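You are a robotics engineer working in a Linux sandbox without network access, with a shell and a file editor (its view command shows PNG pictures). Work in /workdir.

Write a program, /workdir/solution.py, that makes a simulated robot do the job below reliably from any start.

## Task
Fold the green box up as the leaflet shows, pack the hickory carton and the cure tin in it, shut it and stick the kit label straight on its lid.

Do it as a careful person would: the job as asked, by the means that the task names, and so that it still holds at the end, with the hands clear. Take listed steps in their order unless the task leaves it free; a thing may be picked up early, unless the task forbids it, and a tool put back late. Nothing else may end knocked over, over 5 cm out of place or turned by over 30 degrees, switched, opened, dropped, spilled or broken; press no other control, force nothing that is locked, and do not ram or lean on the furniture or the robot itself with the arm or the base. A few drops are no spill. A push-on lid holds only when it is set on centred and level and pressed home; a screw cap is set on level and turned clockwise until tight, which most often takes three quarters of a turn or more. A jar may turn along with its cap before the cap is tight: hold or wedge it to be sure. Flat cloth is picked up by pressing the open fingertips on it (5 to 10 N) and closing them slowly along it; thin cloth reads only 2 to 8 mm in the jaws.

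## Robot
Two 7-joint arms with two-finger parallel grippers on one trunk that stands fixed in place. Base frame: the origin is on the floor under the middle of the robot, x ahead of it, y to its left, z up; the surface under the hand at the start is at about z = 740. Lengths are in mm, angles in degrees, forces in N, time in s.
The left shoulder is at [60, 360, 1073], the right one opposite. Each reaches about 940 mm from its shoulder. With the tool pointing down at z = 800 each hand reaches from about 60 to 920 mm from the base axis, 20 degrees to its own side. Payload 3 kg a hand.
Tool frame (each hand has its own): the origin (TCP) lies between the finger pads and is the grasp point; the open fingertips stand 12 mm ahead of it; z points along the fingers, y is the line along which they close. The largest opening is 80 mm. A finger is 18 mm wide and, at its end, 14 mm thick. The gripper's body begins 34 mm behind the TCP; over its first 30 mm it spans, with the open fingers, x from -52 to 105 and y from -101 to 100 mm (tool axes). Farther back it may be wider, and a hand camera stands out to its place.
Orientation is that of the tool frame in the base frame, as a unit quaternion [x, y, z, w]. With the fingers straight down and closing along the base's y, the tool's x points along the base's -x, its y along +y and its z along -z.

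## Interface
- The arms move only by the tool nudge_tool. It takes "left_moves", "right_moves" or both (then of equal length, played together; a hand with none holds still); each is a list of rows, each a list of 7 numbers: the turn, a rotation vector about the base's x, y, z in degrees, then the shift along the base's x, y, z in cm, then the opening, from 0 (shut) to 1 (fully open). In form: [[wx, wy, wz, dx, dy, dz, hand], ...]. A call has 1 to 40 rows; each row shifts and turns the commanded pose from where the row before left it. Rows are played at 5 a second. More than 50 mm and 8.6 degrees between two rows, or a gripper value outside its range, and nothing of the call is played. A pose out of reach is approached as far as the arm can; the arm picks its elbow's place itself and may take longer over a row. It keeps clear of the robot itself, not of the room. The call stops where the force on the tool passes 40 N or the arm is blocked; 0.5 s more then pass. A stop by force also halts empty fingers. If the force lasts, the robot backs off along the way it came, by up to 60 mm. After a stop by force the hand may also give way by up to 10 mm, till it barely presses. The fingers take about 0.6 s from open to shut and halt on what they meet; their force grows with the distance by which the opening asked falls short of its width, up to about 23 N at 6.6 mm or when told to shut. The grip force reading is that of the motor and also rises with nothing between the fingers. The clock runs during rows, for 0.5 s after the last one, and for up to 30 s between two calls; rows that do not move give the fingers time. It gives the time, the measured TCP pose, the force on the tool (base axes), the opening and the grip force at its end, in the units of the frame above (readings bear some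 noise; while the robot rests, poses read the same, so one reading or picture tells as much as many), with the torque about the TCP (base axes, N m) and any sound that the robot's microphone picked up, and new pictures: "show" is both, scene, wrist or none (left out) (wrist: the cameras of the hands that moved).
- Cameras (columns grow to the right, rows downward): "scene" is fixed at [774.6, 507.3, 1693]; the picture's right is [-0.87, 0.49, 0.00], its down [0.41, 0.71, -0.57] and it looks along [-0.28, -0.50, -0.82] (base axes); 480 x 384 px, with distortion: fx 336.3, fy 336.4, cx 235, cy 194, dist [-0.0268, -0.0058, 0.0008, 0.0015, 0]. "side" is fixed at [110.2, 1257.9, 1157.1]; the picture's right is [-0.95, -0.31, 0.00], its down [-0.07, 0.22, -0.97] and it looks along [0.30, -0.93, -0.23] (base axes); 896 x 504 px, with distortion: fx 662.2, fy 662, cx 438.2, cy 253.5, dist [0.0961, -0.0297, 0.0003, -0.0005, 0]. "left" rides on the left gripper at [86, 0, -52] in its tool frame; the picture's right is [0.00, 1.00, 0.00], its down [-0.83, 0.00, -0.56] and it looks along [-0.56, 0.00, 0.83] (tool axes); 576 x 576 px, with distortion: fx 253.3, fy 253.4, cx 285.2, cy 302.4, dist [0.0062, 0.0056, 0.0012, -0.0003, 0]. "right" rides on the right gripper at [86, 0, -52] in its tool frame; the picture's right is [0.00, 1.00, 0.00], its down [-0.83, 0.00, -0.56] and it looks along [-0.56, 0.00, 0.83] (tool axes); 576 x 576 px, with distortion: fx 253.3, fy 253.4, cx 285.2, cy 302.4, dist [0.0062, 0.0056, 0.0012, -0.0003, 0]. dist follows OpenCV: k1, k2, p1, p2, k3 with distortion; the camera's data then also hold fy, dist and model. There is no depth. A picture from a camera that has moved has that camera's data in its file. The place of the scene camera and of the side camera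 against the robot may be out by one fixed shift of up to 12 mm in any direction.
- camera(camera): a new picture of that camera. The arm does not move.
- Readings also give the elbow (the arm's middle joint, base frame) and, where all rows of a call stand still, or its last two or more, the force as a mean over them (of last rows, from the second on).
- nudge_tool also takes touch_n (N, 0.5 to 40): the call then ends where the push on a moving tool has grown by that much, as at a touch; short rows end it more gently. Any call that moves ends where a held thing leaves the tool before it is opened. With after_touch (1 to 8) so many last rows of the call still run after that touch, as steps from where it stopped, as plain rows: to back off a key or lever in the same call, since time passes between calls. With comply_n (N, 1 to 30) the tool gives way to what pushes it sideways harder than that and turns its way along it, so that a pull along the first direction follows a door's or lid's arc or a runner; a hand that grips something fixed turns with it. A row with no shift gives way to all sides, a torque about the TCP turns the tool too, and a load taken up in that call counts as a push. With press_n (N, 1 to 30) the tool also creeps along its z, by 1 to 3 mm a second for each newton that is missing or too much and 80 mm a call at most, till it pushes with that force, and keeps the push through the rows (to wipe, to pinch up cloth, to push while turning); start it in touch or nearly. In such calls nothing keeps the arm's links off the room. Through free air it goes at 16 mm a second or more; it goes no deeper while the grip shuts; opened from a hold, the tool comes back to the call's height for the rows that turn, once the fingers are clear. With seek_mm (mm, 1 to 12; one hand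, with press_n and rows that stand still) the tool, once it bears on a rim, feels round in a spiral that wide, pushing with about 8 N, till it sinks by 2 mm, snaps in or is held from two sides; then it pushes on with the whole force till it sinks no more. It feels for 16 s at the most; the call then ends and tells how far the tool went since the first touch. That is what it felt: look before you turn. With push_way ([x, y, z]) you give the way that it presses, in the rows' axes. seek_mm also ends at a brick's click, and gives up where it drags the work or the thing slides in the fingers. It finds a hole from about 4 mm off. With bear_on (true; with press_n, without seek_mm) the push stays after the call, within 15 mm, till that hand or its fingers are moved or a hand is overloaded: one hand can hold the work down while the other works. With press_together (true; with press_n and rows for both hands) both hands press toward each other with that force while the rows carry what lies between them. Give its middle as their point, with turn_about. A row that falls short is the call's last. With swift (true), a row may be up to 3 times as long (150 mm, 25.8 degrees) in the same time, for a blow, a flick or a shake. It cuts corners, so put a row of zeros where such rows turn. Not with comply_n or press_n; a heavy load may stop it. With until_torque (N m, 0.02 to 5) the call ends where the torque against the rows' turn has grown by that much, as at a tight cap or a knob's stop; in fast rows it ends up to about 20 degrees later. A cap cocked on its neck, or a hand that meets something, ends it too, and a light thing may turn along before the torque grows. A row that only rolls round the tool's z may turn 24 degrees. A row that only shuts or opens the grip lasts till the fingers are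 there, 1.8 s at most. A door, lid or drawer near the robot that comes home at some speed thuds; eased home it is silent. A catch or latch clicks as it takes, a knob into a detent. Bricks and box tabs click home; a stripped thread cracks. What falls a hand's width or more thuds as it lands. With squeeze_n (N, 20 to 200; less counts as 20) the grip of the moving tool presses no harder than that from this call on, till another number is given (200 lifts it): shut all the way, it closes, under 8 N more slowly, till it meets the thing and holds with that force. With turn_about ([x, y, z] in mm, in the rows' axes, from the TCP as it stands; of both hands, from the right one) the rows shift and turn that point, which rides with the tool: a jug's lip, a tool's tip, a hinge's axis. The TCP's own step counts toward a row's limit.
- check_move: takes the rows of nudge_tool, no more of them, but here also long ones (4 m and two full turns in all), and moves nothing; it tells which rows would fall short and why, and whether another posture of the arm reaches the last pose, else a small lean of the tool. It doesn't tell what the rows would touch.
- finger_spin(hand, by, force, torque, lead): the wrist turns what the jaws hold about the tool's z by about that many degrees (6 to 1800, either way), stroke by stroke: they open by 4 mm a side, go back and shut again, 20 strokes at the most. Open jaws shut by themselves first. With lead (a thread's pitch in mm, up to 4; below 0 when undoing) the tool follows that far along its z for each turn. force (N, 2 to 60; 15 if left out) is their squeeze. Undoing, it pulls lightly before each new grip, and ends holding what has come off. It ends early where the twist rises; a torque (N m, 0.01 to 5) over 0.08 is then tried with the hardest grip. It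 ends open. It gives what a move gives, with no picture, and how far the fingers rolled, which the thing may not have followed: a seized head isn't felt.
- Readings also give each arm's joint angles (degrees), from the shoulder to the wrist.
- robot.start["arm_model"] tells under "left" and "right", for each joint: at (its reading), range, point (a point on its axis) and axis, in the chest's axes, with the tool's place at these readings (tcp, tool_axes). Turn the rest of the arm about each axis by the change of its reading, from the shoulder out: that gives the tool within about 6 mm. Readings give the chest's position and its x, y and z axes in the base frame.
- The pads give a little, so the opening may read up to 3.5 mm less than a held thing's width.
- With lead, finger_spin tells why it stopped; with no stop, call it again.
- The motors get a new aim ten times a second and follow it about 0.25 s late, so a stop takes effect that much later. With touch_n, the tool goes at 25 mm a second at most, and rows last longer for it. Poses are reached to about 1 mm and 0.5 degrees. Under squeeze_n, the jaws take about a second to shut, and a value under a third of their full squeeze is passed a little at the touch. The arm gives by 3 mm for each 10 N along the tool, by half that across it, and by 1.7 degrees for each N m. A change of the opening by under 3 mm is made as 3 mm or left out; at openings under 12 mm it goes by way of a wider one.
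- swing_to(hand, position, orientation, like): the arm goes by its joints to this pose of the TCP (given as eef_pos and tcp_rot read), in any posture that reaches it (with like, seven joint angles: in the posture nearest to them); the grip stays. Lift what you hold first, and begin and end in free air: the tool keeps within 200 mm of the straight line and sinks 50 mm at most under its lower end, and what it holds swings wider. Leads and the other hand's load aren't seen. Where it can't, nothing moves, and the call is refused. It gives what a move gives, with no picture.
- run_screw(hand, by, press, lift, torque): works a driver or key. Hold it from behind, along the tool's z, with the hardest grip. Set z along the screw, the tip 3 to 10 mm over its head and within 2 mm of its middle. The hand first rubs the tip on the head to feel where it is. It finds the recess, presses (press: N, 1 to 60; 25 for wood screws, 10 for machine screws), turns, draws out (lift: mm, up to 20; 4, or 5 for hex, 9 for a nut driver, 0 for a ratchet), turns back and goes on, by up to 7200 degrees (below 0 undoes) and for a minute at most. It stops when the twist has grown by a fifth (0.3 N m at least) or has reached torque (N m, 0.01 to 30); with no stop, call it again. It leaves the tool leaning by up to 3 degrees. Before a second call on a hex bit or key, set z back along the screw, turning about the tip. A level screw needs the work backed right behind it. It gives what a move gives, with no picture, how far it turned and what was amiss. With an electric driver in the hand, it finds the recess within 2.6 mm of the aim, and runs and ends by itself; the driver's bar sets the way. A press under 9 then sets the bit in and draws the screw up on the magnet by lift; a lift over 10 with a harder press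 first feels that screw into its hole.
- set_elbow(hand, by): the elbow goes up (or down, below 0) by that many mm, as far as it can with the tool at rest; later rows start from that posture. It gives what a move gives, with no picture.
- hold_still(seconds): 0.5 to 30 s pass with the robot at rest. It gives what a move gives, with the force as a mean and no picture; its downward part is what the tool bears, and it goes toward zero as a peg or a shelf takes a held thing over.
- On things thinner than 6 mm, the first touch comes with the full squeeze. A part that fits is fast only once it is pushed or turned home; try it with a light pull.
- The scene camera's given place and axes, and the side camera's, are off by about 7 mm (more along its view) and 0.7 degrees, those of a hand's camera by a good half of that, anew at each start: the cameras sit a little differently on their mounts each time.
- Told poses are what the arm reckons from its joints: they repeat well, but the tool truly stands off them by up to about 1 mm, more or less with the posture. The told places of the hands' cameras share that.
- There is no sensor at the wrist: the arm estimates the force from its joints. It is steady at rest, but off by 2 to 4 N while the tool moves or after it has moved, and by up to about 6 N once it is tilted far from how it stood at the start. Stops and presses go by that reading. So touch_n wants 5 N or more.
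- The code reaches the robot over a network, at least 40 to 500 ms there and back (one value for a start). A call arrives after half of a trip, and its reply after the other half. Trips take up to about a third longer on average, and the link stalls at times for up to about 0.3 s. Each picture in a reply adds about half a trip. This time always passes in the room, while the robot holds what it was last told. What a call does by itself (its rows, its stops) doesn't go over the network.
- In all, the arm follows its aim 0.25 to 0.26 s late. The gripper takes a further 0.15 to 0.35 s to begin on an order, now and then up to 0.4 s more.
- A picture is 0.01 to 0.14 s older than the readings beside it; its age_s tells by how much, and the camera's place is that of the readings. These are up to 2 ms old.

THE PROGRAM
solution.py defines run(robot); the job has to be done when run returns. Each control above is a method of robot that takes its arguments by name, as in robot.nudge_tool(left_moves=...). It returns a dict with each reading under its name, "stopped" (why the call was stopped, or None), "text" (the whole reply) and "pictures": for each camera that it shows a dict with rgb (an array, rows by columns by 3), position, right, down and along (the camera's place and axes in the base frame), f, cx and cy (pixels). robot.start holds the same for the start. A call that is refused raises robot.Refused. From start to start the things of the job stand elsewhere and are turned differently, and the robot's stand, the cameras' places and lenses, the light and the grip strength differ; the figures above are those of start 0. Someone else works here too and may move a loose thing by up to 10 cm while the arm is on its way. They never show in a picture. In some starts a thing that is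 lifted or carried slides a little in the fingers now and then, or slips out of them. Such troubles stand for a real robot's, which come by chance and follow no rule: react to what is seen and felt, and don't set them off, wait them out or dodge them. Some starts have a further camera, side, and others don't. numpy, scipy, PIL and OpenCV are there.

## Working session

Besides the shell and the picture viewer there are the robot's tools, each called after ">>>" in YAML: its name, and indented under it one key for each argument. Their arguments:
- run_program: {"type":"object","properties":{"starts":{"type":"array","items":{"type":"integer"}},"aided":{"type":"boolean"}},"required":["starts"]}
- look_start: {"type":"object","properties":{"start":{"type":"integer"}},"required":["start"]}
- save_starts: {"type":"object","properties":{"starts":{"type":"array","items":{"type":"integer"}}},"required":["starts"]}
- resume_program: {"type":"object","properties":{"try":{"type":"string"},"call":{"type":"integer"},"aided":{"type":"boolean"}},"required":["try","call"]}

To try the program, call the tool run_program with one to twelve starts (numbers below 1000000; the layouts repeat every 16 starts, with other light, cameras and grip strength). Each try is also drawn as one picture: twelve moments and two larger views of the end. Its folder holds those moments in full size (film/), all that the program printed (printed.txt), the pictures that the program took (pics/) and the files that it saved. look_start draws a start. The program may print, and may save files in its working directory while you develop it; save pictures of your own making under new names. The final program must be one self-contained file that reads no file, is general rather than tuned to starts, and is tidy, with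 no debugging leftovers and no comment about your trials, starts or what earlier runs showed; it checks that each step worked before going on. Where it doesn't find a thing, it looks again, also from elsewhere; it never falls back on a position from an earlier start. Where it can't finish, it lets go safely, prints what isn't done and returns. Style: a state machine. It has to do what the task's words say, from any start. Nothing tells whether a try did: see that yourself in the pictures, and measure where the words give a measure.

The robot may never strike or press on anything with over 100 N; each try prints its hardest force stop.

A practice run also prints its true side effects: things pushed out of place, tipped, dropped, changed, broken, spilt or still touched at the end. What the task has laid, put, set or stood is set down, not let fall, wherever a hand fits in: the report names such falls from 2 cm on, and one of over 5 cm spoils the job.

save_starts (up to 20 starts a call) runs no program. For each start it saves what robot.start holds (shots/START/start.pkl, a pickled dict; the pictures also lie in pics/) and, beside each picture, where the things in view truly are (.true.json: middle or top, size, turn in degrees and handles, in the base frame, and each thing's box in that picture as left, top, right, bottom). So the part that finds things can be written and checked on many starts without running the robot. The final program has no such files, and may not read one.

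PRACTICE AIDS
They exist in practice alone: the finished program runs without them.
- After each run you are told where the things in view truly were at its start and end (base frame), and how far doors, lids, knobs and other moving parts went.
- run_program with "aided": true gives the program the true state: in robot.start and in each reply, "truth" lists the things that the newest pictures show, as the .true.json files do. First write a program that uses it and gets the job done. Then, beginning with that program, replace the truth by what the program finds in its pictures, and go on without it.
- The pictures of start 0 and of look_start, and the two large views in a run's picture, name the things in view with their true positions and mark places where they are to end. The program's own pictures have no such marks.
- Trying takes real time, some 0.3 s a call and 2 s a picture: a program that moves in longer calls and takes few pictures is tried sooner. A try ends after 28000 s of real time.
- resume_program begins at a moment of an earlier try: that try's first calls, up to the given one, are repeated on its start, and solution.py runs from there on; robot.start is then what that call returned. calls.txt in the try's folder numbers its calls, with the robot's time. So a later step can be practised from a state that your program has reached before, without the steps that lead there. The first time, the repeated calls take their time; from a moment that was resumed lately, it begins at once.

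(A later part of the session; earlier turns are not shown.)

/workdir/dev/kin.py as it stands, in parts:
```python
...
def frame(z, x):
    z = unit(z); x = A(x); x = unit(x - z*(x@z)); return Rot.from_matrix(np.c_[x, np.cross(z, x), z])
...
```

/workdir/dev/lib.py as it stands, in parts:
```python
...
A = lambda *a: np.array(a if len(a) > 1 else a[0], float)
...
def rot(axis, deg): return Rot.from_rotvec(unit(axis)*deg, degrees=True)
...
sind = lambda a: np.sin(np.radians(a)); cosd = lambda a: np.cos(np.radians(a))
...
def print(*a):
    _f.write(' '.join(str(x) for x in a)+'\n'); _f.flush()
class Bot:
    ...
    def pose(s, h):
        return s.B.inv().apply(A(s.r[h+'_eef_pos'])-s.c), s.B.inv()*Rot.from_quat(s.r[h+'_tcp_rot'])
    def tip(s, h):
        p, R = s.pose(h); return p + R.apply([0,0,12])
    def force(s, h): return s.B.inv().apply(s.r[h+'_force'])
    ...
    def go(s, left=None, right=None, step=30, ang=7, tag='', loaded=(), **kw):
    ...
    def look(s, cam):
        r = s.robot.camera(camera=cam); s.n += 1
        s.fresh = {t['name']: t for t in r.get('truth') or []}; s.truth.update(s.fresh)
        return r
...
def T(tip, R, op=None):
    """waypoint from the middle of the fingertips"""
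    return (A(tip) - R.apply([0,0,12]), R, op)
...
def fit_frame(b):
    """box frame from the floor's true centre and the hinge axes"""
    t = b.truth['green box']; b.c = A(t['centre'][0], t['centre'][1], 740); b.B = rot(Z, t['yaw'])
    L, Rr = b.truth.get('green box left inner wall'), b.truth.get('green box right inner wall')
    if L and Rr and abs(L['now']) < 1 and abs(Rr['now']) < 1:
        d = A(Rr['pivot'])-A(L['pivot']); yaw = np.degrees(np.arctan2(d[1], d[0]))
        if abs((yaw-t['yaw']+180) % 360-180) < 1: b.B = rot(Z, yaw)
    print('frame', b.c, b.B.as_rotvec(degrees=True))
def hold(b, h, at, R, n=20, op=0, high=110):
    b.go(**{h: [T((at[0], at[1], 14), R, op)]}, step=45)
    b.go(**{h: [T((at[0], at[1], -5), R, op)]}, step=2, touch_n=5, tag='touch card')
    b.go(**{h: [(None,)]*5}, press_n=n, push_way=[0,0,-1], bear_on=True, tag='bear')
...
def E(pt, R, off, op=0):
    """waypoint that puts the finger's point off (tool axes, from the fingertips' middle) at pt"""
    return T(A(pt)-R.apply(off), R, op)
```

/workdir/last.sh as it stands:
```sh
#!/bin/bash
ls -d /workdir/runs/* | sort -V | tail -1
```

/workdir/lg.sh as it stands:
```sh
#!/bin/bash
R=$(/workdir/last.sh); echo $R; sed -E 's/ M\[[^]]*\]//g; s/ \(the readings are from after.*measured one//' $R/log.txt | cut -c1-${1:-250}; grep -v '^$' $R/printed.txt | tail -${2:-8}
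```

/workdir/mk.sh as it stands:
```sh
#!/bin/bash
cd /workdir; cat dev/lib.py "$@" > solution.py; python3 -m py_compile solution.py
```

```bash
cd /workdir; cat > dev/s1.py <<'EOF'
H = {-1: 'left', 1: 'right'}
DOWN = frame(-Z, -Y)          # jaws along u, camera to the front
def OUT(s): return frame(-Z, s*X)   # jaws along v, camera outward
def up(b, hands, z=150):
    b.go(**{h: [(A(*b.pose(h)[0][:2], max(z, b.pose(h)[0][2])), None)] for h in hands}, step=40)
def support(R, n): return 9*abs(R.apply(X)@n)+14*abs(R.apply(Y)@n)
def level(b, hands):
    b.go(**{h: [(None,)]*4 for h in hands}, press_n=6, push_way=[0,0,-1], tag='level')
    return {h: b.tip(h)[2] for h in hands}
def drag(b, x, y, yaw):
    fit_frame(b); c0 = b.c.copy(); y0 = b.B.as_rotvec(degrees=True)[2]; turn = (yaw-y0+180) % 360-180
    b.c = A(0,0,740); b.B = Rot.identity(); c0[2] = 0; c1 = A(x, y, 0)
    R = {-1: frame(-Z, -X), 1: frame(-Z, -X)}; k = -1 if turn > 0 else 1
    def P(s, t, z, play=2):
        B = rot(Z, y0+turn*t); nu, nv = B.apply(s*X), B.apply(s*k*Y)
        return c0+(c1-c0)*t+nu*(168+support(R[s], nu)+play)+nv*(64+support(R[s], nv)+play)+z*Z
    b.go(**{H[s]: [T(P(s,0,120,-45), R[s], 0), T(P(s,0,8,-45), R[s], 0)] for s in H}, step=45)
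    b.go(**{H[s]: [T(P(s,0,3.5,-45), R[s], 0)] for s in H}, step=4, tag='near')
    z = level(b, H.values()); z = {s: z[H[s]]-3+0.7 for s in H}
    b.go(**{H[s]: [T(P(s,0,8,-45), R[s], 0), T(P(s,0,8,10), R[s], 0), T(P(s,0,z[s],10), R[s], 0), T(P(s,0,z[s],10), R[s], 0), T(P(s,0,z[s]), R[s], 0)] for s in H}, step=15, tag='cage')
    b.go(**{H[s]: [T(P(s,t,z[s]), R[s], 0) for t in np.linspace(0,1,7)[1:]] for s in H}, step=8, loaded=H.values(), tag='drag')
    b.go(**{H[s]: [T(P(s,1,z[s]+2,8), R[s], 0), T(P(s,1,120,8), R[s], 0)] for s in H}, step=40)
    fit_frame(b)
def lean_in(b, h, way, at, R, toe, want, first):
    """push the toe on from at along way until the edge bears on it"""
    b.go(**{h: [E(at, R, toe), (None,)]}, step=5); f0 = b.force(h); d = first
    for _ in range(5):
        b.go(**{h: [E(at+way*d, R, toe), (None,)]}, step=4, loaded=[h], tag='push %.1f' % d)
        n = -(b.force(h)-f0)@way
        if n > want-1: break
        d += max(1.5, 0.7*(want-n))
    return d
def front(b):
    RL = rot(X,-35)*DOWN; U = 30
    R0 = rot(Z,20)*DOWN; toe = max((A(-9,s*14,0) for s in (1,-1)), key=lambda t: R0.apply(t)[1])
    b.go(left=[T((-40,120,130), RL, 1)], right=[T((U,-75,110), R0, 0)], step=45)
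    b.go(right=[T((U,-75,8), R0, 0)], step=45); b.go(right=[T((U,-75,3.5), R0, 0)], step=4)
    z0 = level(b, ['right'])['right']-3
    b.go(right=[T((U,-75,10), R0, 0), E((U,-140,8), R0, toe)], step=30)
    hold(b, 'left', (-22,22), RL, 21, op=1)
    fit_frame(b)
    d = lean_in(b, 'right', Y, A(U,-138,z0), R0, toe, 9, 12)
    edge = (b.tip('right')+R0.apply(toe))[1]; vh = edge+65; r0 = vh-(-138+d)
    print('edge', edge, 'r0', r0)
    P = lambda a, r: A(U, vh-r*cosd(a), z0+r*sind(a))
    b.go(right=[E(P(a,r0), R0, toe) for a in range(3,46,3)], step=4, loaded=['right'], tag='arc')
    Q = lambda a, r: A(U, vh-r*cosd(a)-1.5*sind(a), 1.5+r*sind(a)-1.5*cosd(a)); toe = A(-9,0,0)
    b.go(right=[E(Q(30,68), DOWN, toe), E(Q(15,80), DOWN, toe), E(Q(6,70), DOWN, toe)], step=10, tag='off')
    RA = lambda a: rot(X, np.interp(a, [80,130], [0,22]))*DOWN
    b.go(right=[E(Q(8,60), DOWN, toe)]+[E(Q(a,55), RA(a), toe) for a in range(20,139,7)], step=10, tag='over')
    b.go(right=[E(Q(a,55), RA(a), toe) for a in range(130,55,-12)]+[E(Q(60,120), DOWN, toe)], step=15, tag='back')
    b.go(left=[T((-22,40,130), RL, 1)], step=40, tag='free')
def back(b, U=30, inter=5):
    RH = rot(Y,12)*OUT(1)
    R0 = rot(Z,20)*DOWN; toe = min((A(9,s*14,0) for s in (1,-1)), key=lambda t: R0.apply(t)[1])
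    b.go(left=[T((U,290,100), R0, 0)], right=[T((222,0,130), RH, 1)], step=45)
    b.go(left=[T((U,300,8), R0, 0)], step=45); b.go(left=[T((U,300,3.5), R0, 0)], step=4)
    z0 = level(b, ['left'])['left']-3
    b.go(left=[T((U,300,10), R0, 0), E((U,328,8), R0, toe)], step=30)
    hold(b, 'right', (222,0), RH, 20, op=1)
    fit_frame(b)
    d = lean_in(b, 'left', -Y, A(U,326,z0), R0, toe, 4, 9)
    edge = (b.tip('left')+R0.apply(toe))[1]; L = 253.4; vh = edge-L; r0 = 326-d-vh
    print('edge', edge, 'r0', r0)
    P = lambda a, r: A(U, vh+r*cosd(a), z0+r*sind(a))
    for a0 in range(0, 60, 10):
        b.go(left=[E(P(a,r0), R0, toe) for a in range(a0+2,a0+11,2)], step=10, loaded=['left'], tag='arc')
    for a0 in range(60, 140, 20):
        b.go(left=[E(P(a,np.interp(a,[60,85],[r0,L-28])), R0, toe) for a in range(a0+5,a0+21,5)], step=25, loaded=['left'], tag='arc')
EOF
cat > dev/x.py <<'EOF'
def run(robot):
    b = Bot(robot)
    drag(b, 490, 100, -62)
    front(b)
    back(b)
    b.look('side')
EOF
./mk.sh dev/s1.py dev/x.py
```

```text
(no output)
```

>>> run_program:
  starts: [13]
  aided: true

```text
start 13: the program ran to its end; ended at 96 s after 48 calls; force stops 2, the hardest at 40 N; side effects: ck label feed is still touched; picture: runs/034_start13/film.png
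truly, at the start (base frame, mm): green box middle [557.0, 101.0, 741.0], turned -84.0 degrees; hickory carton middle [721.0, 413.0, 750.0], turned -80.0 degrees; green box inside top [561.0, 101.0, 743.0], turned -84.0 degrees; cure tin middle [501.0, 439.0, 750.0], turned 119.0 degrees; kit label middle [673.0, -256.0, 815.0], turned -63.0 degrees; green box right wall top middle [577.0, -75.0, 741.0], turned to 0.0 degrees (shut 90.0, open 0.0); green box right inner wall middle [581.0, -110.0, 741.0], turned to 0.0 degrees (shut 90.0, open 0.0); green box right outer wall middle [573.0, -40.0, 741.0], turned to 0.0 degrees (shut 90.0, open 0.0); green box right front ear middle [475.0, -44.0, 741.0], turned to -0.0 degrees (shut 90.0, open 0.0); green box right back ear middle [669.0, -23.0, 741.0], turned to 0.0 degrees (shut 90.0, open 0.0); label feeder middle [697.0, -245.0, 777.0], turned -63.0 degrees; green box front wall middle [459.0, 90.0, 741.0], turned to 0.0 degrees (shut 90.0, open 0.0); green box back wall middle [656.0, 111.0, 741.0], turned to -0.0 degrees (shut 90.0, open 0.0); green box left inner wall middle [534.0, 311.0, 741.0], turned to 0.0 degrees (shut 90.0, open 0.0); green box right lid wing middle [767.0, 2.0, 741.0], turned to 0.0 degrees (shut 90.0, open 0.0); green box left wall top middle [538.0, 276.0, 741.0], turned to 0.0 degrees (shut 90.0, open 0.0)
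truly, at the end (base frame, mm): green box middle [491.0, 98.0, 742.0], turned -61.0 degrees; hickory carton middle [721.0, 413.0, 750.0], turned -80.0 degrees; green box inside top [494.0, 100.0, 743.0], turned -61.0 degrees; cure tin middle [501.0, 439.0, 750.0], turned 119.0 degrees; kit label middle [673.0, -256.0, 815.0], turned -63.0 degrees; green box right inner wall middle [594.0, -88.0, 742.0], turned to -0.0 degrees (shut 90.0, open 0.0); green box right wall top middle [577.0, -57.0, 742.0], turned to 0.0 degrees (shut 90.0, open 0.0); green box right outer wall middle [560.0, -26.0, 742.0], turned to -0.0 degrees (shut 90.0, open 0.0); green box right front ear middle [487.0, -59.0, 770.0], turned to 0.0 degrees (shut 90.0, open 0.0); green box right back ear middle [642.0, 28.0, 742.0], turned to 0.0 degrees (shut 90.0, open 0.0); green box front wall middle [421.0, 59.0, 771.0], turned to 65.9 degrees (shut 90.0, open 0.0); label feeder middle [697.0, -245.0, 777.0], turned -63.0 degrees; green box right lid wing middle [723.0, 88.0, 742.0], turned to 0.0 degrees (shut 90.0, open 0.0); green box left front ear middle [356.0, 177.0, 770.0], turned to -0.0 degrees (shut 90.0, open 0.0); green box back wall middle [577.0, 146.0, 742.0], turned to -0.0 degrees (shut 90.0, open 0.0); green box left outer wall middle [422.0, 221.0, 742.0], turned to -0.0 degrees (shut 90.0, open 0.0)
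truly, parts that move: green box right wall top turns from 90 (shut) to 0 (open) degrees: 0 at the start, 0 to 0 on the way, 0 at the end; green box right inner wall turns from 90 (shut) to 0 (open) degrees: 0 at the start, 0 to 0 on the way, -0 at the end; green box right outer wall turns from 90 (shut) to 0 (open) degrees: 0 at the start, 0 to 0 on the way, -0 at the end; green box right front ear turns from 90 (shut) to 0 (open) degrees: -0 at the start, -0 to -0 on the way, 0 at the end; green box right back ear turns from 90 (shut) to 0 (open) degrees: 0 at the start, 0 to 0 on the way, 0 at the end; green box front wall turns from 90 (shut) to 0 (open) degrees: 0 at the start, 0 to 129.6 on the way, 65.9 at the end; green box back wall turns from 90 (shut) to 0 (open) degrees: -0 at the start, -0 to -0 on the way, -0 at the end; green box left inner wall turns from 90 (shut) to 0 (open) degrees: 0 at the start, 0 to 0 on the way, 0 at the end
```

```bash
cd /workdir; ./lg.sh
```

```text
/workdir/runs/034_start13
frame [557.0 101.0 740.0] [-0.0 -0.0 -83.8]
#1  t=3 | l tip[572.3 240.8 8.4] F[-0.4 0.0 0.9] g0.0/16 | r tip[542.7 -39.5 8.3] F[0.2 0.6 0.2] g0.0/12 ## - box [557.0 101.0 1.0] yaw -84 tilt 0
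#2 near t=4 | l tip[570.3 241.8 3.3] F[-0.8 -0.4 2.5] g0.0/16 | r tip[542.7 -39.5 3.5] F[0.3 1.8 -1.4] g0.0/12 ## - box [557.0 101.0 2.0] yaw -84 tilt 0
#3 level t=6 | l tip[570.3 241.7 3.2] F[-1.6 -0.3 5.7] g0.0/16 | r tip[542.7 -39.5 3.2] F[-2.1 0.1 5.5] g0.0/12 ## - box [557.0 101.0 1.0] yaw -84 tilt 0
#4 cage t=8 | l tip[620.3 301.7 1.1] F[0.0 -1.3 -0.1] g0.0/16 | r tip[493.7 -100.3 0.5] F[0.9 1.1 -0.2] g0.0/0 STOP: stopped in row 10 (right hand): the force on the tool passed its limit at 40 N ## - box [558.0 101.0 2.0] yaw -84 tilt 0
#5 drag t=13 | l tip[473.7 301.9 0.9] F[1.4 0.1 0.0] g0.0/16 | r tip[506.8 -102.3 0.4] F[0.0 0.5 -0.3] g0.0/0 ## - box [494.0 100.0 2.0] yaw -62 tilt 0
#6  t=15 | l tip[475.4 311.2 119.9] F[0.4 0.1 -0.1] g0.0/17 | r tip[503.7 -110.9 120.1] F[0.6 0.9 -1.1] g0.0/0 ## - box [494.0 100.0 2.0] yaw -62 tilt 0
frame [494.0 100.0 740.0] [-0.0 -0.0 -61.7]
#7  t=17 | l tip[-39.4 119.9 130.3] F[-1.0 -0.6 -0.1] g80.0/0 | r tip[29.2 -75.3 110.1] F[-0.8 0.9 0.0] g0.0/0 ## - box [0.0 0.0 2.0] yaw -62 tilt 0
#8  t=19 | r tip[30.4 -74.2 8.6] F[-0.9 0.5 -1.0] g0.0/0 ## - box [0.0 0.0 2.0] yaw -62 tilt 0
#9  t=20 | r tip[30.1 -75.0 3.5] F[-1.0 0.5 0.1] g0.0/0 ## - box [0.0 0.0 2.0] yaw -62 tilt 0
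#10 level t=22 | r tip[30.0 -75.0 3.3] F[-0.5 -1.9 4.9] g0.0/0 ## - box [0.0 0.0 2.0] yaw -62 tilt 0
#11  t=23 | r tip[20.4 -153.4 5.6] F[-1.4 0.8 -0.6] g0.0/0 ## - box [0.0 0.0 2.0] yaw -62 tilt 0
#12  t=25 | l tip[-21.1 22.1 13.9] F[0.5 -1.4 0.8] g80.0/0 ## - box [0.0 0.0 2.0] yaw -62 tilt 0
#13 touch card t=27 | l tip[-21.3 21.9 8.3] F[1.8 -0.7 1.3] g80.0/0 TOUCH ## - box [0.0 0.0 1.0] yaw -62 tilt 0
#14 bear t=29 | l tip[-21.3 21.9 7.9] F[-3.5 -5.7 20.7] g80.0/0 ## - box [0.0 0.0 1.0] yaw -62 tilt 0
frame [494.0 100.0 740.0] [-0.0 -0.0 -61.7]
#15  t=31 | r tip[19.7 -151.4 0.9] F[-1.3 0.1 0.0] g0.0/0 ## - box [0.0 0.0 1.0] yaw -62 tilt 0
#16 push 12.0 t=32 | r tip[20.3 -141.0 0.7] F[-0.0 -7.6 3.9] g0.0/0 ## - box [0.1 2.2 1.0] yaw -62 tilt 0
#17 push 13.5 t=34 | r tip[20.5 -140.2 0.6] F[0.4 -7.5 2.2] g0.0/0 ## - box [0.5 3.1 1.0] yaw -62 tilt 0
#18 push 15.0 t=35 | r tip[20.6 -139.9 0.6] F[1.0 -10.1 3.4] g0.0/0 ## - box [0.5 3.1 1.0] yaw -62 tilt 0
edge -126.63031611309343 r0 61.36968388690657
#19 arc t=39 | r tip[20.8 -121.9 43.4] F[2.7 -9.1 3.8] g0.0/0 ## F=42.2 box [0.1 4.5 1.0] yaw -62 tilt 0
#20 off t=42 | r tip[28.9 -136.3 7.9] F[-1.2 0.4 -0.3] g0.0/0 ## F=16.9 box [1.1 6.2 1.0] yaw -61 tilt 0
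#21 over t=46 | r tip[29.8 -34.1 41.1] F[-1.3 -1.7 3.5] g0.0/0 ## F=129.6 box [1.6 7.1 1.0] yaw -60 tilt 0
#22 back t=50 | r tip[29.7 -132.3 103.4] F[-1.3 -0.0 -0.3] g0.0/0 ## F=66.1 box [1.6 7.1 1.0] yaw -60 tilt 0
#23 free t=51 | l tip[-23.4 35.7 120.6] F[1.1 -0.6 -0.2] g80.0/0 ## F=66.1 box [1.6 7.1 1.0] yaw -60 tilt 0
#24  t=55 | l tip[29.9 289.7 100.8] F[1.6 -0.4 -0.6] g0.0/15 | r tip[222.8 -0.8 130.4] F[-1.3 -0.7 -0.4] g80.0/0 ## - box [1.6 7.1 1.0] yaw -60 tilt 0
#25  t=57 | l tip[29.6 299.6 7.1] F[1.6 -0.3 1.8] g0.0/15 ## - box [1.6 7.1 1.0] yaw -60 tilt 0
#26  t=58 | l tip[30.3 300.3 4.4] F[1.4 0.0 1.5] g0.0/16 ## - box [1.6 7.1 1.0] yaw -60 tilt 0
#27 level t=60 | l tip[30.3 300.5 3.0] F[0.2 -1.5 6.8] g0.0/16 ## - box [1.6 7.1 2.0] yaw -60 tilt 0
#28  t=61 | l tip[39.7 340.8 5.9] F[-0.1 -2.3 0.7] g0.0/16 ## - box [1.6 7.1 2.0] yaw -60 tilt 0
#29  t=63 | r tip[222.5 -0.3 24.0] F[-0.4 0.2 -0.3] g80.0/0 STOP: stopped in row 3 (right hand): the force on the tool passed its limit at 40 N ## - box [1.6 7.1 2.0] yaw -60 tilt 0
#30 touch card t=64 | r tip[222.6 0.3 23.9] F[-3.4 0.4 0.0] g80.0/0 TOUCH ## - box [1.6 7.1 2.0] yaw -60 tilt 0
#31 bear t=66 | r tip[223.5 1.9 17.8] F[-4.5 -5.1 15.2] g80.0/0 ## - box [1.6 7.1 2.0] yaw -60 tilt 0
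frame [501.0 102.0 740.0] [-0.0 -0.0 -60.5]
#32  t=68 | l tip[40.1 339.0 0.3] F[1.5 -1.9 0.7] g0.0/16 ## - box [0.0 0.0 2.0] yaw -60 tilt 0
#33 push 9.0 t=70 | l tip[40.1 330.0 0.8] F[-0.1 -0.3 -0.6] g0.0/16 ## - box [-0.1 -2.2 2.0] yaw -60 tilt 0
#34 push 10.7 t=71 | l tip[40.5 328.9 0.2] F[-0.1 -0.0 -0.5] g0.0/16 ## - box [-0.6 -3.1 2.0] yaw -61 tilt 0
#35 push 12.2 t=73 | l tip[39.7 327.0 0.6] F[0.2 -0.6 -0.5] g0.0/15 ## - box [-0.7 -5.3 2.0] yaw -61 tilt 0
#36 push 14.1 t=74 | l tip[40.4 324.9 0.6] F[0.2 -0.5 -0.2] g0.0/15 ## - box [-0.8 -7.6 2.0] yaw -61 tilt 0
#37 push 16.0 t=76 | l tip[40.0 324.0 0.3] F[-0.5 0.3 1.3] g0.0/16 ## - box [-1.3 -8.4 1.0] yaw -61 tilt 0
edge 310.70824829529215 r0 251.2412844912503
#38 arc t=78 | l tip[39.9 317.7 42.9] F[0.6 -0.1 -1.0] g0.0/16 ## - box [-1.5 -10.7 2.0] yaw -61 tilt 0
#39 arc t=80 | l tip[40.2 306.6 85.3] F[0.9 -1.8 0.6] g0.0/16 ## - box [-1.5 -10.7 2.0] yaw -61 tilt 0
#40 arc t=82 | l tip[40.4 288.2 124.9] F[1.5 -0.0 0.6] g0.0/15 ## - box [-1.5 -10.7 2.0] yaw -61 tilt 0
#41 arc t=84 | l tip[40.0 262.4 160.7] F[-0.2 -1.0 -0.6] g0.0/16 ## F=65.9 box [-1.5 -10.7 2.0] yaw -61 tilt 0
#42 arc t=86 | l tip[39.6 231.5 192.2] F[1.4 0.2 -1.3] g0.0/15 ## F=65.9 box [-1.5 -10.7 2.0] yaw -61 tilt 0
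#43 arc t=88 | l tip[40.4 195.9 216.8] F[0.1 1.9 0.9] g0.0/16 ## F=65.9 box [-1.5 -10.7 2.0] yaw -61 tilt 0
#44 arc t=90 | l tip[39.9 110.5 226.6] F[0.1 -0.6 1.5] g0.0/16 ## F=65.9 box [-1.5 -10.7 2.0] yaw -61 tilt 0
#45 arc t=92 | l tip[40.5 32.1 221.4] F[1.5 -0.0 2.0] g0.0/16 ## F=65.9 box [-1.5 -10.7 2.0] yaw -61 tilt 0
#46 arc t=94 | l tip[40.4 -41.8 195.0] F[0.9 0.3 0.0] g0.0/15 ## F=65.9 box [-1.5 -10.7 2.0] yaw -61 tilt 0
#47 arc t=95 | l tip[40.5 -72.9 173.2] F[-0.3 1.2 0.9] g0.0/16 || left hand out of reach, approached as far as the arm can: row 3 (row 3: the arm would meet the other arm; short by 20.0 mm and 0.0 degrees) ## F=65.9 box [-1.5 -10.7 2.0] yaw -61 tilt 
```

```bash
cd /workdir; cat >> dev/s1.py <<'EOF'
def world(b): b.c = A(0,0,740); b.B = Rot.identity()
def PSI(psi): return rot(Z, psi)*frame(-Z, -X)
def park(b, name, x, y, yaw):
    world(b); t = b.truth[name]; c = A(t['centre'][0], t['centre'][1], 0); w = t['size'][1]
    psi = (t['yaw']+90) % 180-90; R = PSI(psi); z = t['centre'][2]-740-4
    b.go(left=[T(c+130*Z, R, 1), T(c+z*Z, R, 1)], step=40)
    b.go(left=[(None, None, (w-5)/80)]*2, tag='grip')
    p2 = psi+(yaw-psi+90) % 180-90; d = A(x, y, 0)
    b.go(left=[T(c+(z+32)*Z, R), T(d+(z+32)*Z, PSI(p2)), T(d+9*Z, PSI(p2))], step=30)
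    b.go(left=[T(d+6.5*Z, PSI(p2)), (None,None,1), (None,None,1), T(d+130*Z, PSI(p2))], step=30, tag='parked')
EOF
python3 - <<'EOF'
s=open('/workdir/dev/s1.py').read()
s=s.replace("""    b.go(**{H[s]: [T(P(s,0,8,-45), R[s], 0), T(P(s,0,8,10), R[s], 0), T(P(s,0,z[s],10), R[s], 0), T(P(s,0,z[s],10), R[s], 0), T(P(s,0,z[s]), R[s], 0)] for s in H}, step=15, tag='cage')
""","""    b.go(**{H[s]: [T(P(s,0,12,-45), R[s], 0), T(P(s,0,12,10), R[s], 0), T(P(s,0,6,10), R[s], 0)] for s in H}, step=20)
    b.go(**{H[s]: [T(P(s,0,z[s],10), R[s], 0), (None,), T(P(s,0,z[s]), R[s], 0)] for s in H}, step=3, tag='cage')
""").replace("z[H[s]]-3+0.7","z[H[s]]-3+0.9")
s=s.replace("""for a in range(20,139,7)], step=10, tag='over')
""","""for a in range(20,133,7)], step=10, tag='over')
    for a in (138, 144, 150, 156, 162):
        b.go(right=[E(Q(a,55), RA(a), toe), (None,)], step=10, loaded=['right'], tag='over %d' % a)
        if np.linalg.norm(b.force('right')) > 8: break
""")
open('/workdir/dev/s1.py','w').write(s)
EOF
cat > dev/x.py <<'EOF'
def run(robot):
    b = Bot(robot)
    park(b, 'cure tin', 480, 515, 90)
    park(b, 'hickory carton', 620, 515, 90)
    drag(b, 485, 165, -62)
    front(b)
    back(b)
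    b.look('side')
EOF
./mk.sh dev/s1.py dev/x.py
```

```text
(no output)
```

>>> run_program:
  starts: [13]
  aided: true

```text
start 13: the program ran to its end; ended at 118 s after 54 calls; force stops 0; side effects: ck box right inner is still touched; picture: runs/035_start13/film.png
truly, at the start (base frame, mm): green box middle [557.0, 101.0, 741.0], turned -84.0 degrees; hickory carton middle [721.0, 413.0, 750.0], turned -80.0 degrees; green box inside top [561.0, 101.0, 743.0], turned -84.0 degrees; cure tin middle [501.0, 439.0, 750.0], turned 119.0 degrees; kit label middle [673.0, -256.0, 815.0], turned -63.0 degrees; green box right wall top middle [577.0, -75.0, 741.0], turned to 0.0 degrees (shut 90.0, open 0.0); green box right inner wall middle [581.0, -110.0, 741.0], turned to 0.0 degrees (shut 90.0, open 0.0); green box right outer wall middle [573.0, -40.0, 741.0], turned to 0.0 degrees (shut 90.0, open 0.0); green box right front ear middle [475.0, -44.0, 741.0], turned to -0.0 degrees (shut 90.0, open 0.0); green box right back ear middle [669.0, -23.0, 741.0], turned to 0.0 degrees (shut 90.0, open 0.0); label feeder middle [697.0, -245.0, 777.0], turned -63.0 degrees; green box front wall middle [459.0, 90.0, 741.0], turned to 0.0 degrees (shut 90.0, open 0.0); green box back wall middle [656.0, 111.0, 741.0], turned to -0.0 degrees (shut 90.0, open 0.0); green box left inner wall middle [534.0, 311.0, 741.0], turned to 0.0 degrees (shut 90.0, open 0.0); green box right lid wing middle [767.0, 2.0, 741.0], turned to 0.0 degrees (shut 90.0, open 0.0); green box left wall top middle [538.0, 276.0, 741.0], turned to 0.0 degrees (shut 90.0, open 0.0)
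truly, at the end (base frame, mm): green box middle [495.0, 163.0, 742.0], turned -62.0 degrees; hickory carton middle [620.0, 515.0, 750.0], turned -90.0 degrees; green box inside top [498.0, 165.0, 743.0], turned -62.0 degrees; cure tin middle [480.0, 516.0, 750.0], turned 90.0 degrees; kit label middle [673.0, -256.0, 815.0], turned -63.0 degrees; green box right inner wall middle [595.0, -24.0, 741.0], turned to 0.1 degrees (shut 90.0, open 0.0); green box right wall top middle [578.0, 7.0, 741.0], turned to 0.1 degrees (shut 90.0, open 0.0); green box right outer wall middle [561.0, 39.0, 742.0], turned to -0.2 degrees (shut 90.0, open 0.0); green box right front ear middle [492.0, 8.0, 772.0], turned to -0.9 degrees (shut 90.0, open 0.0); green box front wall middle [429.0, 127.0, 773.0], turned to 75.2 degrees (shut 90.0, open 0.0); green box right back ear middle [644.0, 90.0, 742.0], turned to 0.4 degrees (shut 90.0, open 0.0); green box left front ear middle [365.0, 246.0, 772.0], turned to -0.9 degrees (shut 90.0, open 0.0); green box right lid wing middle [726.0, 150.0, 743.0], turned to -0.1 degrees (shut 90.0, open 0.0); label feeder middle [697.0, -245.0, 777.0], turned -63.0 degrees; green box back wall middle [582.0, 210.0, 742.0], turned to 0.8 degrees (shut 90.0, open 0.0); green box left outer wall middle [428.0, 287.0, 742.0], turned to 0.2 degrees (shut 90.0, open 0.0)
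truly, parts that move: green box right wall top turns from 90 (shut) to 0 (open) degrees: 0 at the start, 0 to 0.1 on the way, 0.1 at the end; green box right inner wall turns from 90 (shut) to 0 (open) degrees: 0 at the start, 0 to 0.1 on the way, 0.1 at the end; green box right outer wall turns from 90 (shut) to 0 (open) degrees: 0 at the start, -0.3 to 0.3 on the way, -0.2 at the end; green box right front ear turns from 90 (shut) to 0 (open) degrees: -0 at the start, -9 to -0 on the way, -0.9 at the end; green box right back ear turns from 90 (shut) to 0 (open) degrees: 0 at the start, 0 to 0.4 on the way, 0.4 at the end; green box front wall turns from 90 (shut) to 0 (open) degrees: 0 at the start, 0 to 139.6 on the way, 75.2 at the end; green box back wall turns from 90 (shut) to 0 (open) degrees: -0 at the start, -0 to 0.8 on the way, 0.8 at the end; green box left inner wall turns from 90 (shut) to 0 (open) degrees: 0 at the start, 0 to 0 on the way, 0 at the end
```

```bash
cd /workdir; ./lg.sh | grep -v '^#[0-9]*  t=.*[^P]$' 
```

```text
/workdir/runs/035_start13
#2 grip t=6 | l tip[501.2 438.4 6.1] F[-0.1 -1.4 -0.2] g53.8/21 ## - box [557.0 101.0 1.0] yaw -84 tilt 0
#4 parked t=11 | l tip[479.3 514.9 129.6] F[-0.2 -0.5 0.4] g79.8/0 ## - box [557.0 101.0 1.0] yaw -84 tilt 0
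#6 grip t=16 | l tip[720.7 413.1 6.2] F[-0.1 -0.3 3.5] g51.0/13 ## - box [557.0 101.0 1.0] yaw -84 tilt 0
#8 parked t=22 | l tip[619.9 514.7 129.3] F[-0.5 -2.2 0.9] g80.0/0 ## - box [557.0 101.0 1.0] yaw -84 tilt 0
frame [557.0 101.0 740.0] [-0.0 -0.0 -83.8]
#10 near t=28 | l tip[571.0 241.4 3.7] F[-0.6 -1.1 2.0] g0.0/17 | r tip[542.8 -39.7 4.5] F[-0.9 1.6 -1.3] g0.0/16 ## - box [557.0 101.0 1.0] yaw -84 tilt 0
#11 level t=29 | l tip[570.9 241.4 3.1] F[-2.2 -0.3 6.0] g0.0/16 | r tip[542.6 -39.8 3.4] F[-2.2 -0.9 5.9] g0.0/16 ## - box [558.0 101.0 1.0] yaw -84 tilt 0
#13 cage t=34 | l tip[613.0 293.7 1.7] F[-0.2 1.0 2.5] g0.0/16 | r tip[501.7 -91.9 1.4] F[-0.9 0.5 -0.1] g0.0/15 ## - box [558.0 101.0 2.0] yaw -84 tilt 0
#14 drag t=39 | l tip[467.7 367.4 1.6] F[1.0 -1.0 -1.3] g0.0/16 | r tip[502.2 -38.8 1.7] F[-0.1 1.4 -1.0] g0.0/16 ## - box [489.0 161.0 2.0] yaw -62 tilt 0
frame [489.0 161.0 740.0] [-0.0 -0.0 -62.4]
#19 level t=48 | r tip[29.6 -75.9 3.3] F[-2.0 -1.3 6.1] g0.0/16 ## - box [0.0 0.0 2.0] yaw -62 tilt 0
#22 touch card t=53 | l tip[-21.8 22.2 8.3] F[1.9 -1.3 2.5] g80.0/0 TOUCH ## - box [0.0 0.0 1.0] yaw -62 tilt 0
#23 bear t=55 | l tip[-21.8 22.1 8.0] F[-2.3 -6.1 20.1] g80.0/0 ## - box [0.0 0.0 1.0] yaw -62 tilt 0
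frame [489.0 161.0 740.0] [-0.0 -0.0 -62.4]
#25 push 12.0 t=59 | r tip[19.9 -141.6 0.3] F[0.2 -5.5 2.5] g0.0/16 ## - box [0.0 2.2 1.0] yaw -62 tilt 0
#26 push 13.5 t=60 | r tip[20.1 -140.8 0.5] F[1.0 -8.1 2.1] g0.0/16 ## - box [0.0 2.2 1.0] yaw -62 tilt 0
edge -127.5533494455842 r0 61.9466505544158
#27 arc t=64 | r tip[20.6 -122.5 43.6] F[1.7 -9.2 2.8] g0.0/16 ## F=42.6 box [0.5 3.1 1.0] yaw -62 tilt 0
#28 off t=66 | r tip[29.8 -138.1 8.1] F[-2.8 -1.5 0.2] g0.0/16 ## F=17.1 box [1.0 4.0 1.0] yaw -62 tilt 0
#29 over t=71 | r tip[30.0 -35.6 41.8] F[0.0 -1.3 3.0] g0.0/16 ## F=129.6 box [1.4 4.9 1.0] yaw -62 tilt 0
#30 over 138 t=72 | r tip[29.6 -31.4 38.5] F[-0.3 -1.6 4.3] g0.0/16 ## F=134.9 LFe=-1.2 RFe=-1.2 box [1.4 4.9 1.0] yaw -62 tilt 0
#31 over 144 t=74 | r tip[29.7 -28.3 35.0] F[-2.1 -4.1 7.8] g0.0/16 ## F=139.6 LFe=-9.0 RFe=-9.0 box [1.4 4.9 1.0] yaw -62 tilt 0
#32 back t=77 | r tip[31.0 -132.2 101.4] F[-1.0 0.5 0.3] g0.0/16 ## F=75.3 LFe=-0.9 RFe=-0.9 box [1.4 4.9 1.0] yaw -62 tilt 0
#33 free t=79 | l tip[-24.0 35.5 122.0] F[1.1 -1.1 0.0] g80.0/0 ## F=75.3 LFe=-0.9 RFe=-0.9 box [1.4 4.9 1.0] yaw -62 tilt 0
#37 level t=87 | l tip[29.9 300.5 3.2] F[0.1 -2.6 6.3] g0.0/15 ## RFe=-0.9 box [1.4 4.9 2.0] yaw -62 tilt 0
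#40 touch card t=92 | r tip[222.1 1.0 5.2] F[-2.3 -0.4 -0.6] g79.8/0 TOUCH ## F=75.3 RFe=-0.9 box [1.0 6.2 2.0] yaw -62 tilt 0
#41 bear t=94 | r tip[222.2 1.0 4.9] F[-3.1 -6.4 18.9] g79.6/0 ## F=75.3 RFe=-0.9 box [1.0 6.2 2.0] yaw -62 tilt 0
frame [495.0 163.0 740.0] [-0.0 -0.0 -61.5]
#43 push 9.0 t=98 | l tip[39.6 331.8 0.9] F[0.3 1.1 -0.3] g0.0/14 ## F=75.3 RFe=-0.9 box [0.0 0.0 2.0] yaw -62 tilt 0
edge 318.54740770367636 r0 251.85259229632365
#44 arc t=100 | l tip[39.3 327.5 44.4] F[-1.4 2.1 -0.9] g0.0/15 ## F=75.3 lid=5.5 tuck=1.1 RFe=-0.9 box [0.0 0.0 2.0] yaw -62 tilt 0
#45 arc t=102 | l tip[39.7 315.8 86.4] F[0.0 1.3 -1.3] g0.0/15 ## F=75.3 lid=10.6 tuck=3.0 RFe=-0.9 box [0.0 0.0 2.0] yaw -62 tilt 0
#46 arc t=104 | l tip[40.4 297.5 125.6] F[1.8 -0.4 0.2] g0.0/15 ## F=75.2 RFe=-0.9 box [-0.5 -0.9 2.0] yaw -62 tilt 0
#47 arc t=106 | l tip[39.2 272.0 161.3] F[1.3 -0.3 1.0] g0.0/15 ## F=75.2 RFe=-0.9 box [-0.5 -0.9 2.0] yaw -62 tilt 0
#48 arc t=108 | l tip[39.8 241.4 192.9] F[1.2 -0.4 -0.4] g0.0/14 ## F=75.2 B=0.8 RFe=-0.9 box [-0.5 -0.9 2.0] yaw -62 tilt 0
#49 arc t=110 | l tip[39.9 205.1 217.9] F[1.1 1.4 0.9] g0.0/14 ## F=75.2 B=0.8 RFe=-0.9 box [-0.5 -0.9 2.0] yaw -62 tilt 0
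#50 arc t=112 | l tip[39.7 118.8 226.8] F[0.8 1.1 0.7] g0.0/14 ## F=75.2 B=0.8 RFe=-0.9 box [-0.5 -0.9 2.0] yaw -62 tilt 0
#51 arc t=114 | l tip[39.6 40.4 221.7] F[1.4 1.3 1.6] g0.0/14 ## F=75.2 B=0.8 LFe=-0.9 RFe=-0.9 box [-0.5 -0.9 2.0] yaw -62 tilt 0
#52 arc t=115 | l tip[39.9 -34.1 195.1] F[2.0 -0.9 0.9] g0.0/14 ## F=75.2 B=0.8 LFe=-0.9 RFe=-0.9 box [0.0 0.0 2.0] yaw -62 tilt 0
#53 arc t=117 | l tip[39.5 -93.3 144.4] F[0.7 0.1 1.1] g0.0/15 ## F=75.2 B=0.8 LFe=-0.9 RFe=-0.9 box [0.0 0.0 2.0] yaw -62 tilt 0
```

```bash
cd /workdir; cat > dev/x.py <<'EOF'
def run(robot):
    b = Bot(robot); b.c = A(495,163,740); b.B = rot(Z,-61.5); U = 30; z0 = 0.2
    R0 = rot(Z,20)*DOWN; toe = min((A(9,s*14,0) for s in (1,-1)), key=lambda t: R0.apply(t)[1])
    d = lean_in(b, 'left', -Y, A(U,326,z0), R0, toe, 7, 11)
    edge = (b.tip('left')+R0.apply(toe))[1]; L = 253.4; vh = edge-L; r0 = 326-d-vh
    print('edge', edge, 'r0', r0)
    P = lambda a, r: A(U, vh+r*cosd(a), z0+r*sind(a))
    r = lambda a: np.interp(a, [0,20,40,60,85], [r0,r0-1,r0-3,r0-6,L-28])
    for a0 in range(0, 60, 10):
        b.go(left=[E(P(a,r(a)), R0, toe) for a in range(a0+2,a0+11,2)], step=10, loaded=['left'], tag='arc')
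    for a0 in range(60, 140, 20):
        b.go(left=[E(P(a,r(a)), R0, toe) for a in range(a0+5,a0+21,5)], step=25, loaded=['left'], tag='arc')
    b.look('side')
EOF
./mk.sh dev/s1.py dev/x.py
```

```text
(no output)
```

>>> resume_program:
  try: "035_start13"
  call: 42
  aided: true

```text
start 13: the program ran to its end; ended at 119 s after 13 calls; force stops 0; side effects: ck box right inner is still touched; picture: runs/036_start13/film.png
truly, at the start (base frame, mm): green box middle [557.0, 101.0, 741.0], turned -84.0 degrees; hickory carton middle [721.0, 413.0, 750.0], turned -80.0 degrees; green box inside top [561.0, 101.0, 743.0], turned -84.0 degrees; cure tin middle [501.0, 439.0, 750.0], turned 119.0 degrees; kit label middle [673.0, -256.0, 815.0], turned -63.0 degrees; green box right wall top middle [577.0, -75.0, 741.0], turned to 0.0 degrees (shut 90.0, open 0.0); green box right inner wall middle [581.0, -110.0, 741.0], turned to 0.0 degrees (shut 90.0, open 0.0); green box right outer wall middle [573.0, -40.0, 741.0], turned to 0.0 degrees (shut 90.0, open 0.0); green box right front ear middle [475.0, -44.0, 741.0], turned to -0.0 degrees (shut 90.0, open 0.0); green box right back ear middle [669.0, -23.0, 741.0], turned to 0.0 degrees (shut 90.0, open 0.0); label feeder middle [697.0, -245.0, 777.0], turned -63.0 degrees; green box front wall middle [459.0, 90.0, 741.0], turned to 0.0 degrees (shut 90.0, open 0.0); green box back wall middle [656.0, 111.0, 741.0], turned to -0.0 degrees (shut 90.0, open 0.0); green box left inner wall middle [534.0, 311.0, 741.0], turned to 0.0 degrees (shut 90.0, open 0.0); green box right lid wing middle [767.0, 2.0, 741.0], turned to 0.0 degrees (shut 90.0, open 0.0); green box left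 wall top middle [538.0, 276.0, 741.0], turned to 0.0 degrees (shut 90.0, open 0.0)
truly, at the end (base frame, mm): green box middle [494.0, 162.0, 743.0], turned -61.0 degrees; hickory carton middle [620.0, 515.0, 750.0], turned -90.0 degrees; green box inside top [497.0, 164.0, 744.0], turned -61.0 degrees; cure tin middle [480.0, 516.0, 750.0], turned 90.0 degrees; kit label middle [673.0, -256.0, 815.0], turned -63.0 degrees; green box right inner wall middle [595.0, -24.0, 741.0], turned to 0.4 degrees (shut 90.0, open 0.0); green box right wall top middle [578.0, 7.0, 742.0], turned to 0.5 degrees (shut 90.0, open 0.0); green box right outer wall middle [561.0, 38.0, 742.0], turned to -0.9 degrees (shut 90.0, open 0.0); green box right front ear middle [492.0, 8.0, 773.0], turned to -0.9 degrees (shut 90.0, open 0.0); green box front wall middle [428.0, 127.0, 774.0], turned to 75.2 degrees (shut 90.0, open 0.0); green box right back ear middle [644.0, 91.0, 743.0], turned to 1.3 degrees (shut 90.0, open 0.0); green box left front ear middle [363.0, 245.0, 773.0], turned to -0.9 degrees (shut 90.0, open 0.0); green box right lid wing middle [725.0, 150.0, 747.0], turned to -0.0 degrees (shut 90.0, open 0.0); label feeder middle [697.0, -245.0, 777.0], turned -63.0 degrees; green box back wall middle [581.0, 210.0, 742.0], turned to -0.9 degrees (shut 90.0, open 0.0); green box left outer wall middle [426.0, 286.0, 742.0], turned to -0.4 degrees (shut 90.0, open 0.0)
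truly, parts that move: green box right wall top turns from 90 (shut) to 0 (open) degrees: 0 at the start, 0 to 0.5 on the way, 0.5 at the end; green box right inner wall turns from 90 (shut) to 0 (open) degrees: 0 at the start, 0 to 0.4 on the way, 0.4 at the end; green box right outer wall turns from 90 (shut) to 0 (open) degrees: 0 at the start, -0.9 to 0.3 on the way, -0.9 at the end; green box right front ear turns from 90 (shut) to 0 (open) degrees: -0 at the start, -9 to -0 on the way, -0.9 at the end; green box right back ear turns from 90 (shut) to 0 (open) degrees: 0 at the start, 0 to 1.3 on the way, 1.3 at the end; green box front wall turns from 90 (shut) to 0 (open) degrees: 0 at the start, 0 to 139.6 on the way, 75.2 at the end; green box back wall turns from 90 (shut) to 0 (open) degrees: -0 at the start, -0.9 to -0 on the way, -0.9 at the end; green box left inner wall turns from 90 (shut) to 0 (open) degrees: 0 at the start, 0 to 0 on the way, 0 at the end
```

```bash
cd /workdir; ./lg.sh | grep -v '^#[0-9]*  t=.*[^P]$' 
```

```text
/workdir/runs/036_start13
#2 push 11.0 t=99 | l tip[38.5 330.7 0.9] F[-1.5 4.6 0.1] g0.0/14 ## F=75.3 RFe=-0.9 box [0.4 -1.4 2.0] yaw -62 tilt 0
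edge 317.4569859261247 r0 250.94301407387533
#3 arc t=101 | l tip[38.4 326.2 44.5] F[-1.7 2.5 -1.0] g0.0/14 ## F=75.3 lid=5.9 tuck=1.2 RFe=-0.9 box [0.4 -1.4 2.0] yaw -61 tilt 0
#4 arc t=103 | l tip[38.5 314.2 87.1] F[-0.4 4.0 0.3] g0.0/14 ## F=75.3 lid=11.5 tuck=3.5 RFe=-0.9 box [0.4 -1.4 2.0] yaw -61 tilt 0
#5 arc t=105 | l tip[39.0 294.5 125.7] F[0.4 3.7 0.4] g0.0/15 ## F=75.3 lid=19.1 tuck=5.1 RFe=-0.9 box [0.4 -1.4 2.0] yaw -61 tilt 0
#6 arc t=107 | l tip[39.7 266.4 159.9] F[2.0 -2.6 0.7] g0.0/14 ## F=75.2 lid=5.9 RFe=-0.9 RBe=1.3 RO=-0.9 box [0.4 -1.4 3.0] yaw -61 tilt 0
#7 arc t=109 | l tip[39.6 235.3 188.7] F[1.2 0.7 0.0] g0.0/15 ## F=75.2 B=-0.9 lid=5.9 RFe=-0.9 RBe=1.3 RO=-0.9 box [0.4 -1.4 3.0] yaw -61 tilt 0
#8 arc t=111 | l tip[39.9 199.5 212.3] F[1.5 -0.2 0.7] g0.0/15 ## F=75.2 B=-0.9 lid=5.9 RFe=-0.9 RBe=1.3 RO=-0.9 box [0.4 -1.4 3.0] yaw -61 tilt 0
#9 arc t=112 | l tip[39.9 116.7 226.1] F[1.7 1.2 1.4] g0.0/14 ## F=75.2 B=-0.9 lid=5.9 RFe=-0.9 RBe=1.3 RO=-0.9 box [0.4 -1.4 3.0] yaw -61 tilt 0
#10 arc t=115 | l tip[40.1 38.4 221.6] F[3.0 -0.4 1.7] g0.0/15 ## F=75.2 B=-0.9 lid=5.9 LFe=-0.9 RFe=-0.9 RBe=1.3 RO=-0.9 box [0.4 -1.4 3.0] yaw -61 tilt 0
#11 arc t=117 | l tip[39.8 -35.4 194.5] F[1.3 0.2 1.3] g0.0/14 ## F=75.2 B=-0.9 LFe=-0.9 RFe=-0.9 RBe=1.3 RO=-0.9 box [0.4 -1.4 3.0] yaw -61 tilt 0
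#12 arc t=118 | l tip[40.4 -95.0 144.6] F[0.5 0.5 1.2] g0.0/15 ## F=75.2 B=-0.9 LFe=-0.9 RFe=-0.9 RBe=1.3 RO=-0.9 box [0.4 -1.4 3.0] yaw -61 tilt 0
```

```bash
cd /workdir; python3 - <<'EOF'
s=open('/workdir/dev/s1.py').read()
a=s.index("def back(b"); c=s.index("def world(b)")
s=s[:a]+'''def about(p, axis, deg, w):
    """waypoint w turned about the line through p"""
    Q = rot(axis, deg); return (A(p)+Q.apply(w[0]-p), Q*w[1])+tuple(w[2:])
def pinch_front(b, s, u=60, z=42):
    h = H[s]; R = rot(Y, s*10)*OUT(s)
    b.go(**{h: [T((s*u,-72,110), R, 0.7), T((s*u,-70,z), R, 0.7), T((s*u,-66.6,z), R, 0.7)]}, step=30)
    b.go(**{h: [(None,None,0)]*2}, tag='pinch')
    return T((s*u,-66.6,z), R, 0)
def back1(b, top=62):
    fit_frame(b); RL = rot(X,-35)*DOWN
    b.go(left=[T((-40,95,100), RL, 1)], step=40)
    w = pinch_front(b, 1)
    hold(b, 'left', (-40,85), RL, 21, op=1)
    W = lambda a: about((0,66.6,1.5), -X, a, about((0,-66.6,1.5), X, min(a,26), w))
    for a0 in range(0, top, 21):
        b.go(right=[W(a) for a in range(a0+3, a0+22, 3)], step=12, loaded=['right'], tag='floor up')
    b.go(right=[W(a) for a in range(top, 29, -4)], step=15, loaded=['right'], tag='floor back')
    b.go(left=[T((-70,100,40), RL, 1), T((-110,220,170), DOWN, 0)], step=30, tag='holder off')
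    b.go(right=[W(a) for a in range(28, -1, -4)], step=15, loaded=['right'], tag='floor down')
    b.go(right=[(None,None,0.7)]*2+[(w[0]+70*Z, None)], step=30, tag='let go')
def back2(b, a0=30, U=30):
    fit_frame(b); RH = rot(Y,12)*OUT(1); toe = A(9,0,0); L = 252
    def P(a):
        o = np.interp(a, [a0, 90], [34, 24])
        return A(U, 66.6+L*cosd(a), L*sind(a)-o) if a < 90 else A(U, 66.6+(L-o)*cosd(a), (L-o)*sind(a))
    st = P(a0)+A(0,30,0)
    b.go(left=[E(st+90*Z, DOWN, toe)], right=[T((222,0,130), RH, 1)], step=45)
    hold(b, 'right', (222,0), RH, 20, op=1)
    b.go(left=[E(st, DOWN, toe), E(P(a0), DOWN, toe)], step=20, tag='behind')
    for a1 in range(a0, 150, 20):
        b.go(left=[E(P(a), DOWN, toe) for a in range(a1+5,a1+21,5)], step=25, loaded=['left'], tag='arc %d' % (a1+20))
    b.go(left=[E(P(a), DOWN, toe) for a in range(145,65,-8)], step=35, tag='back')
'''+s[c:]
open('/workdir/dev/s1.py','w').write(s)
EOF
cat > dev/x.py <<'EOF'
def run(robot):
    b = Bot(robot)
    back1(b)
    back2(b)
    b.look('side')
EOF
./mk.sh dev/s1.py dev/x.py
```

```text
(no output)
```

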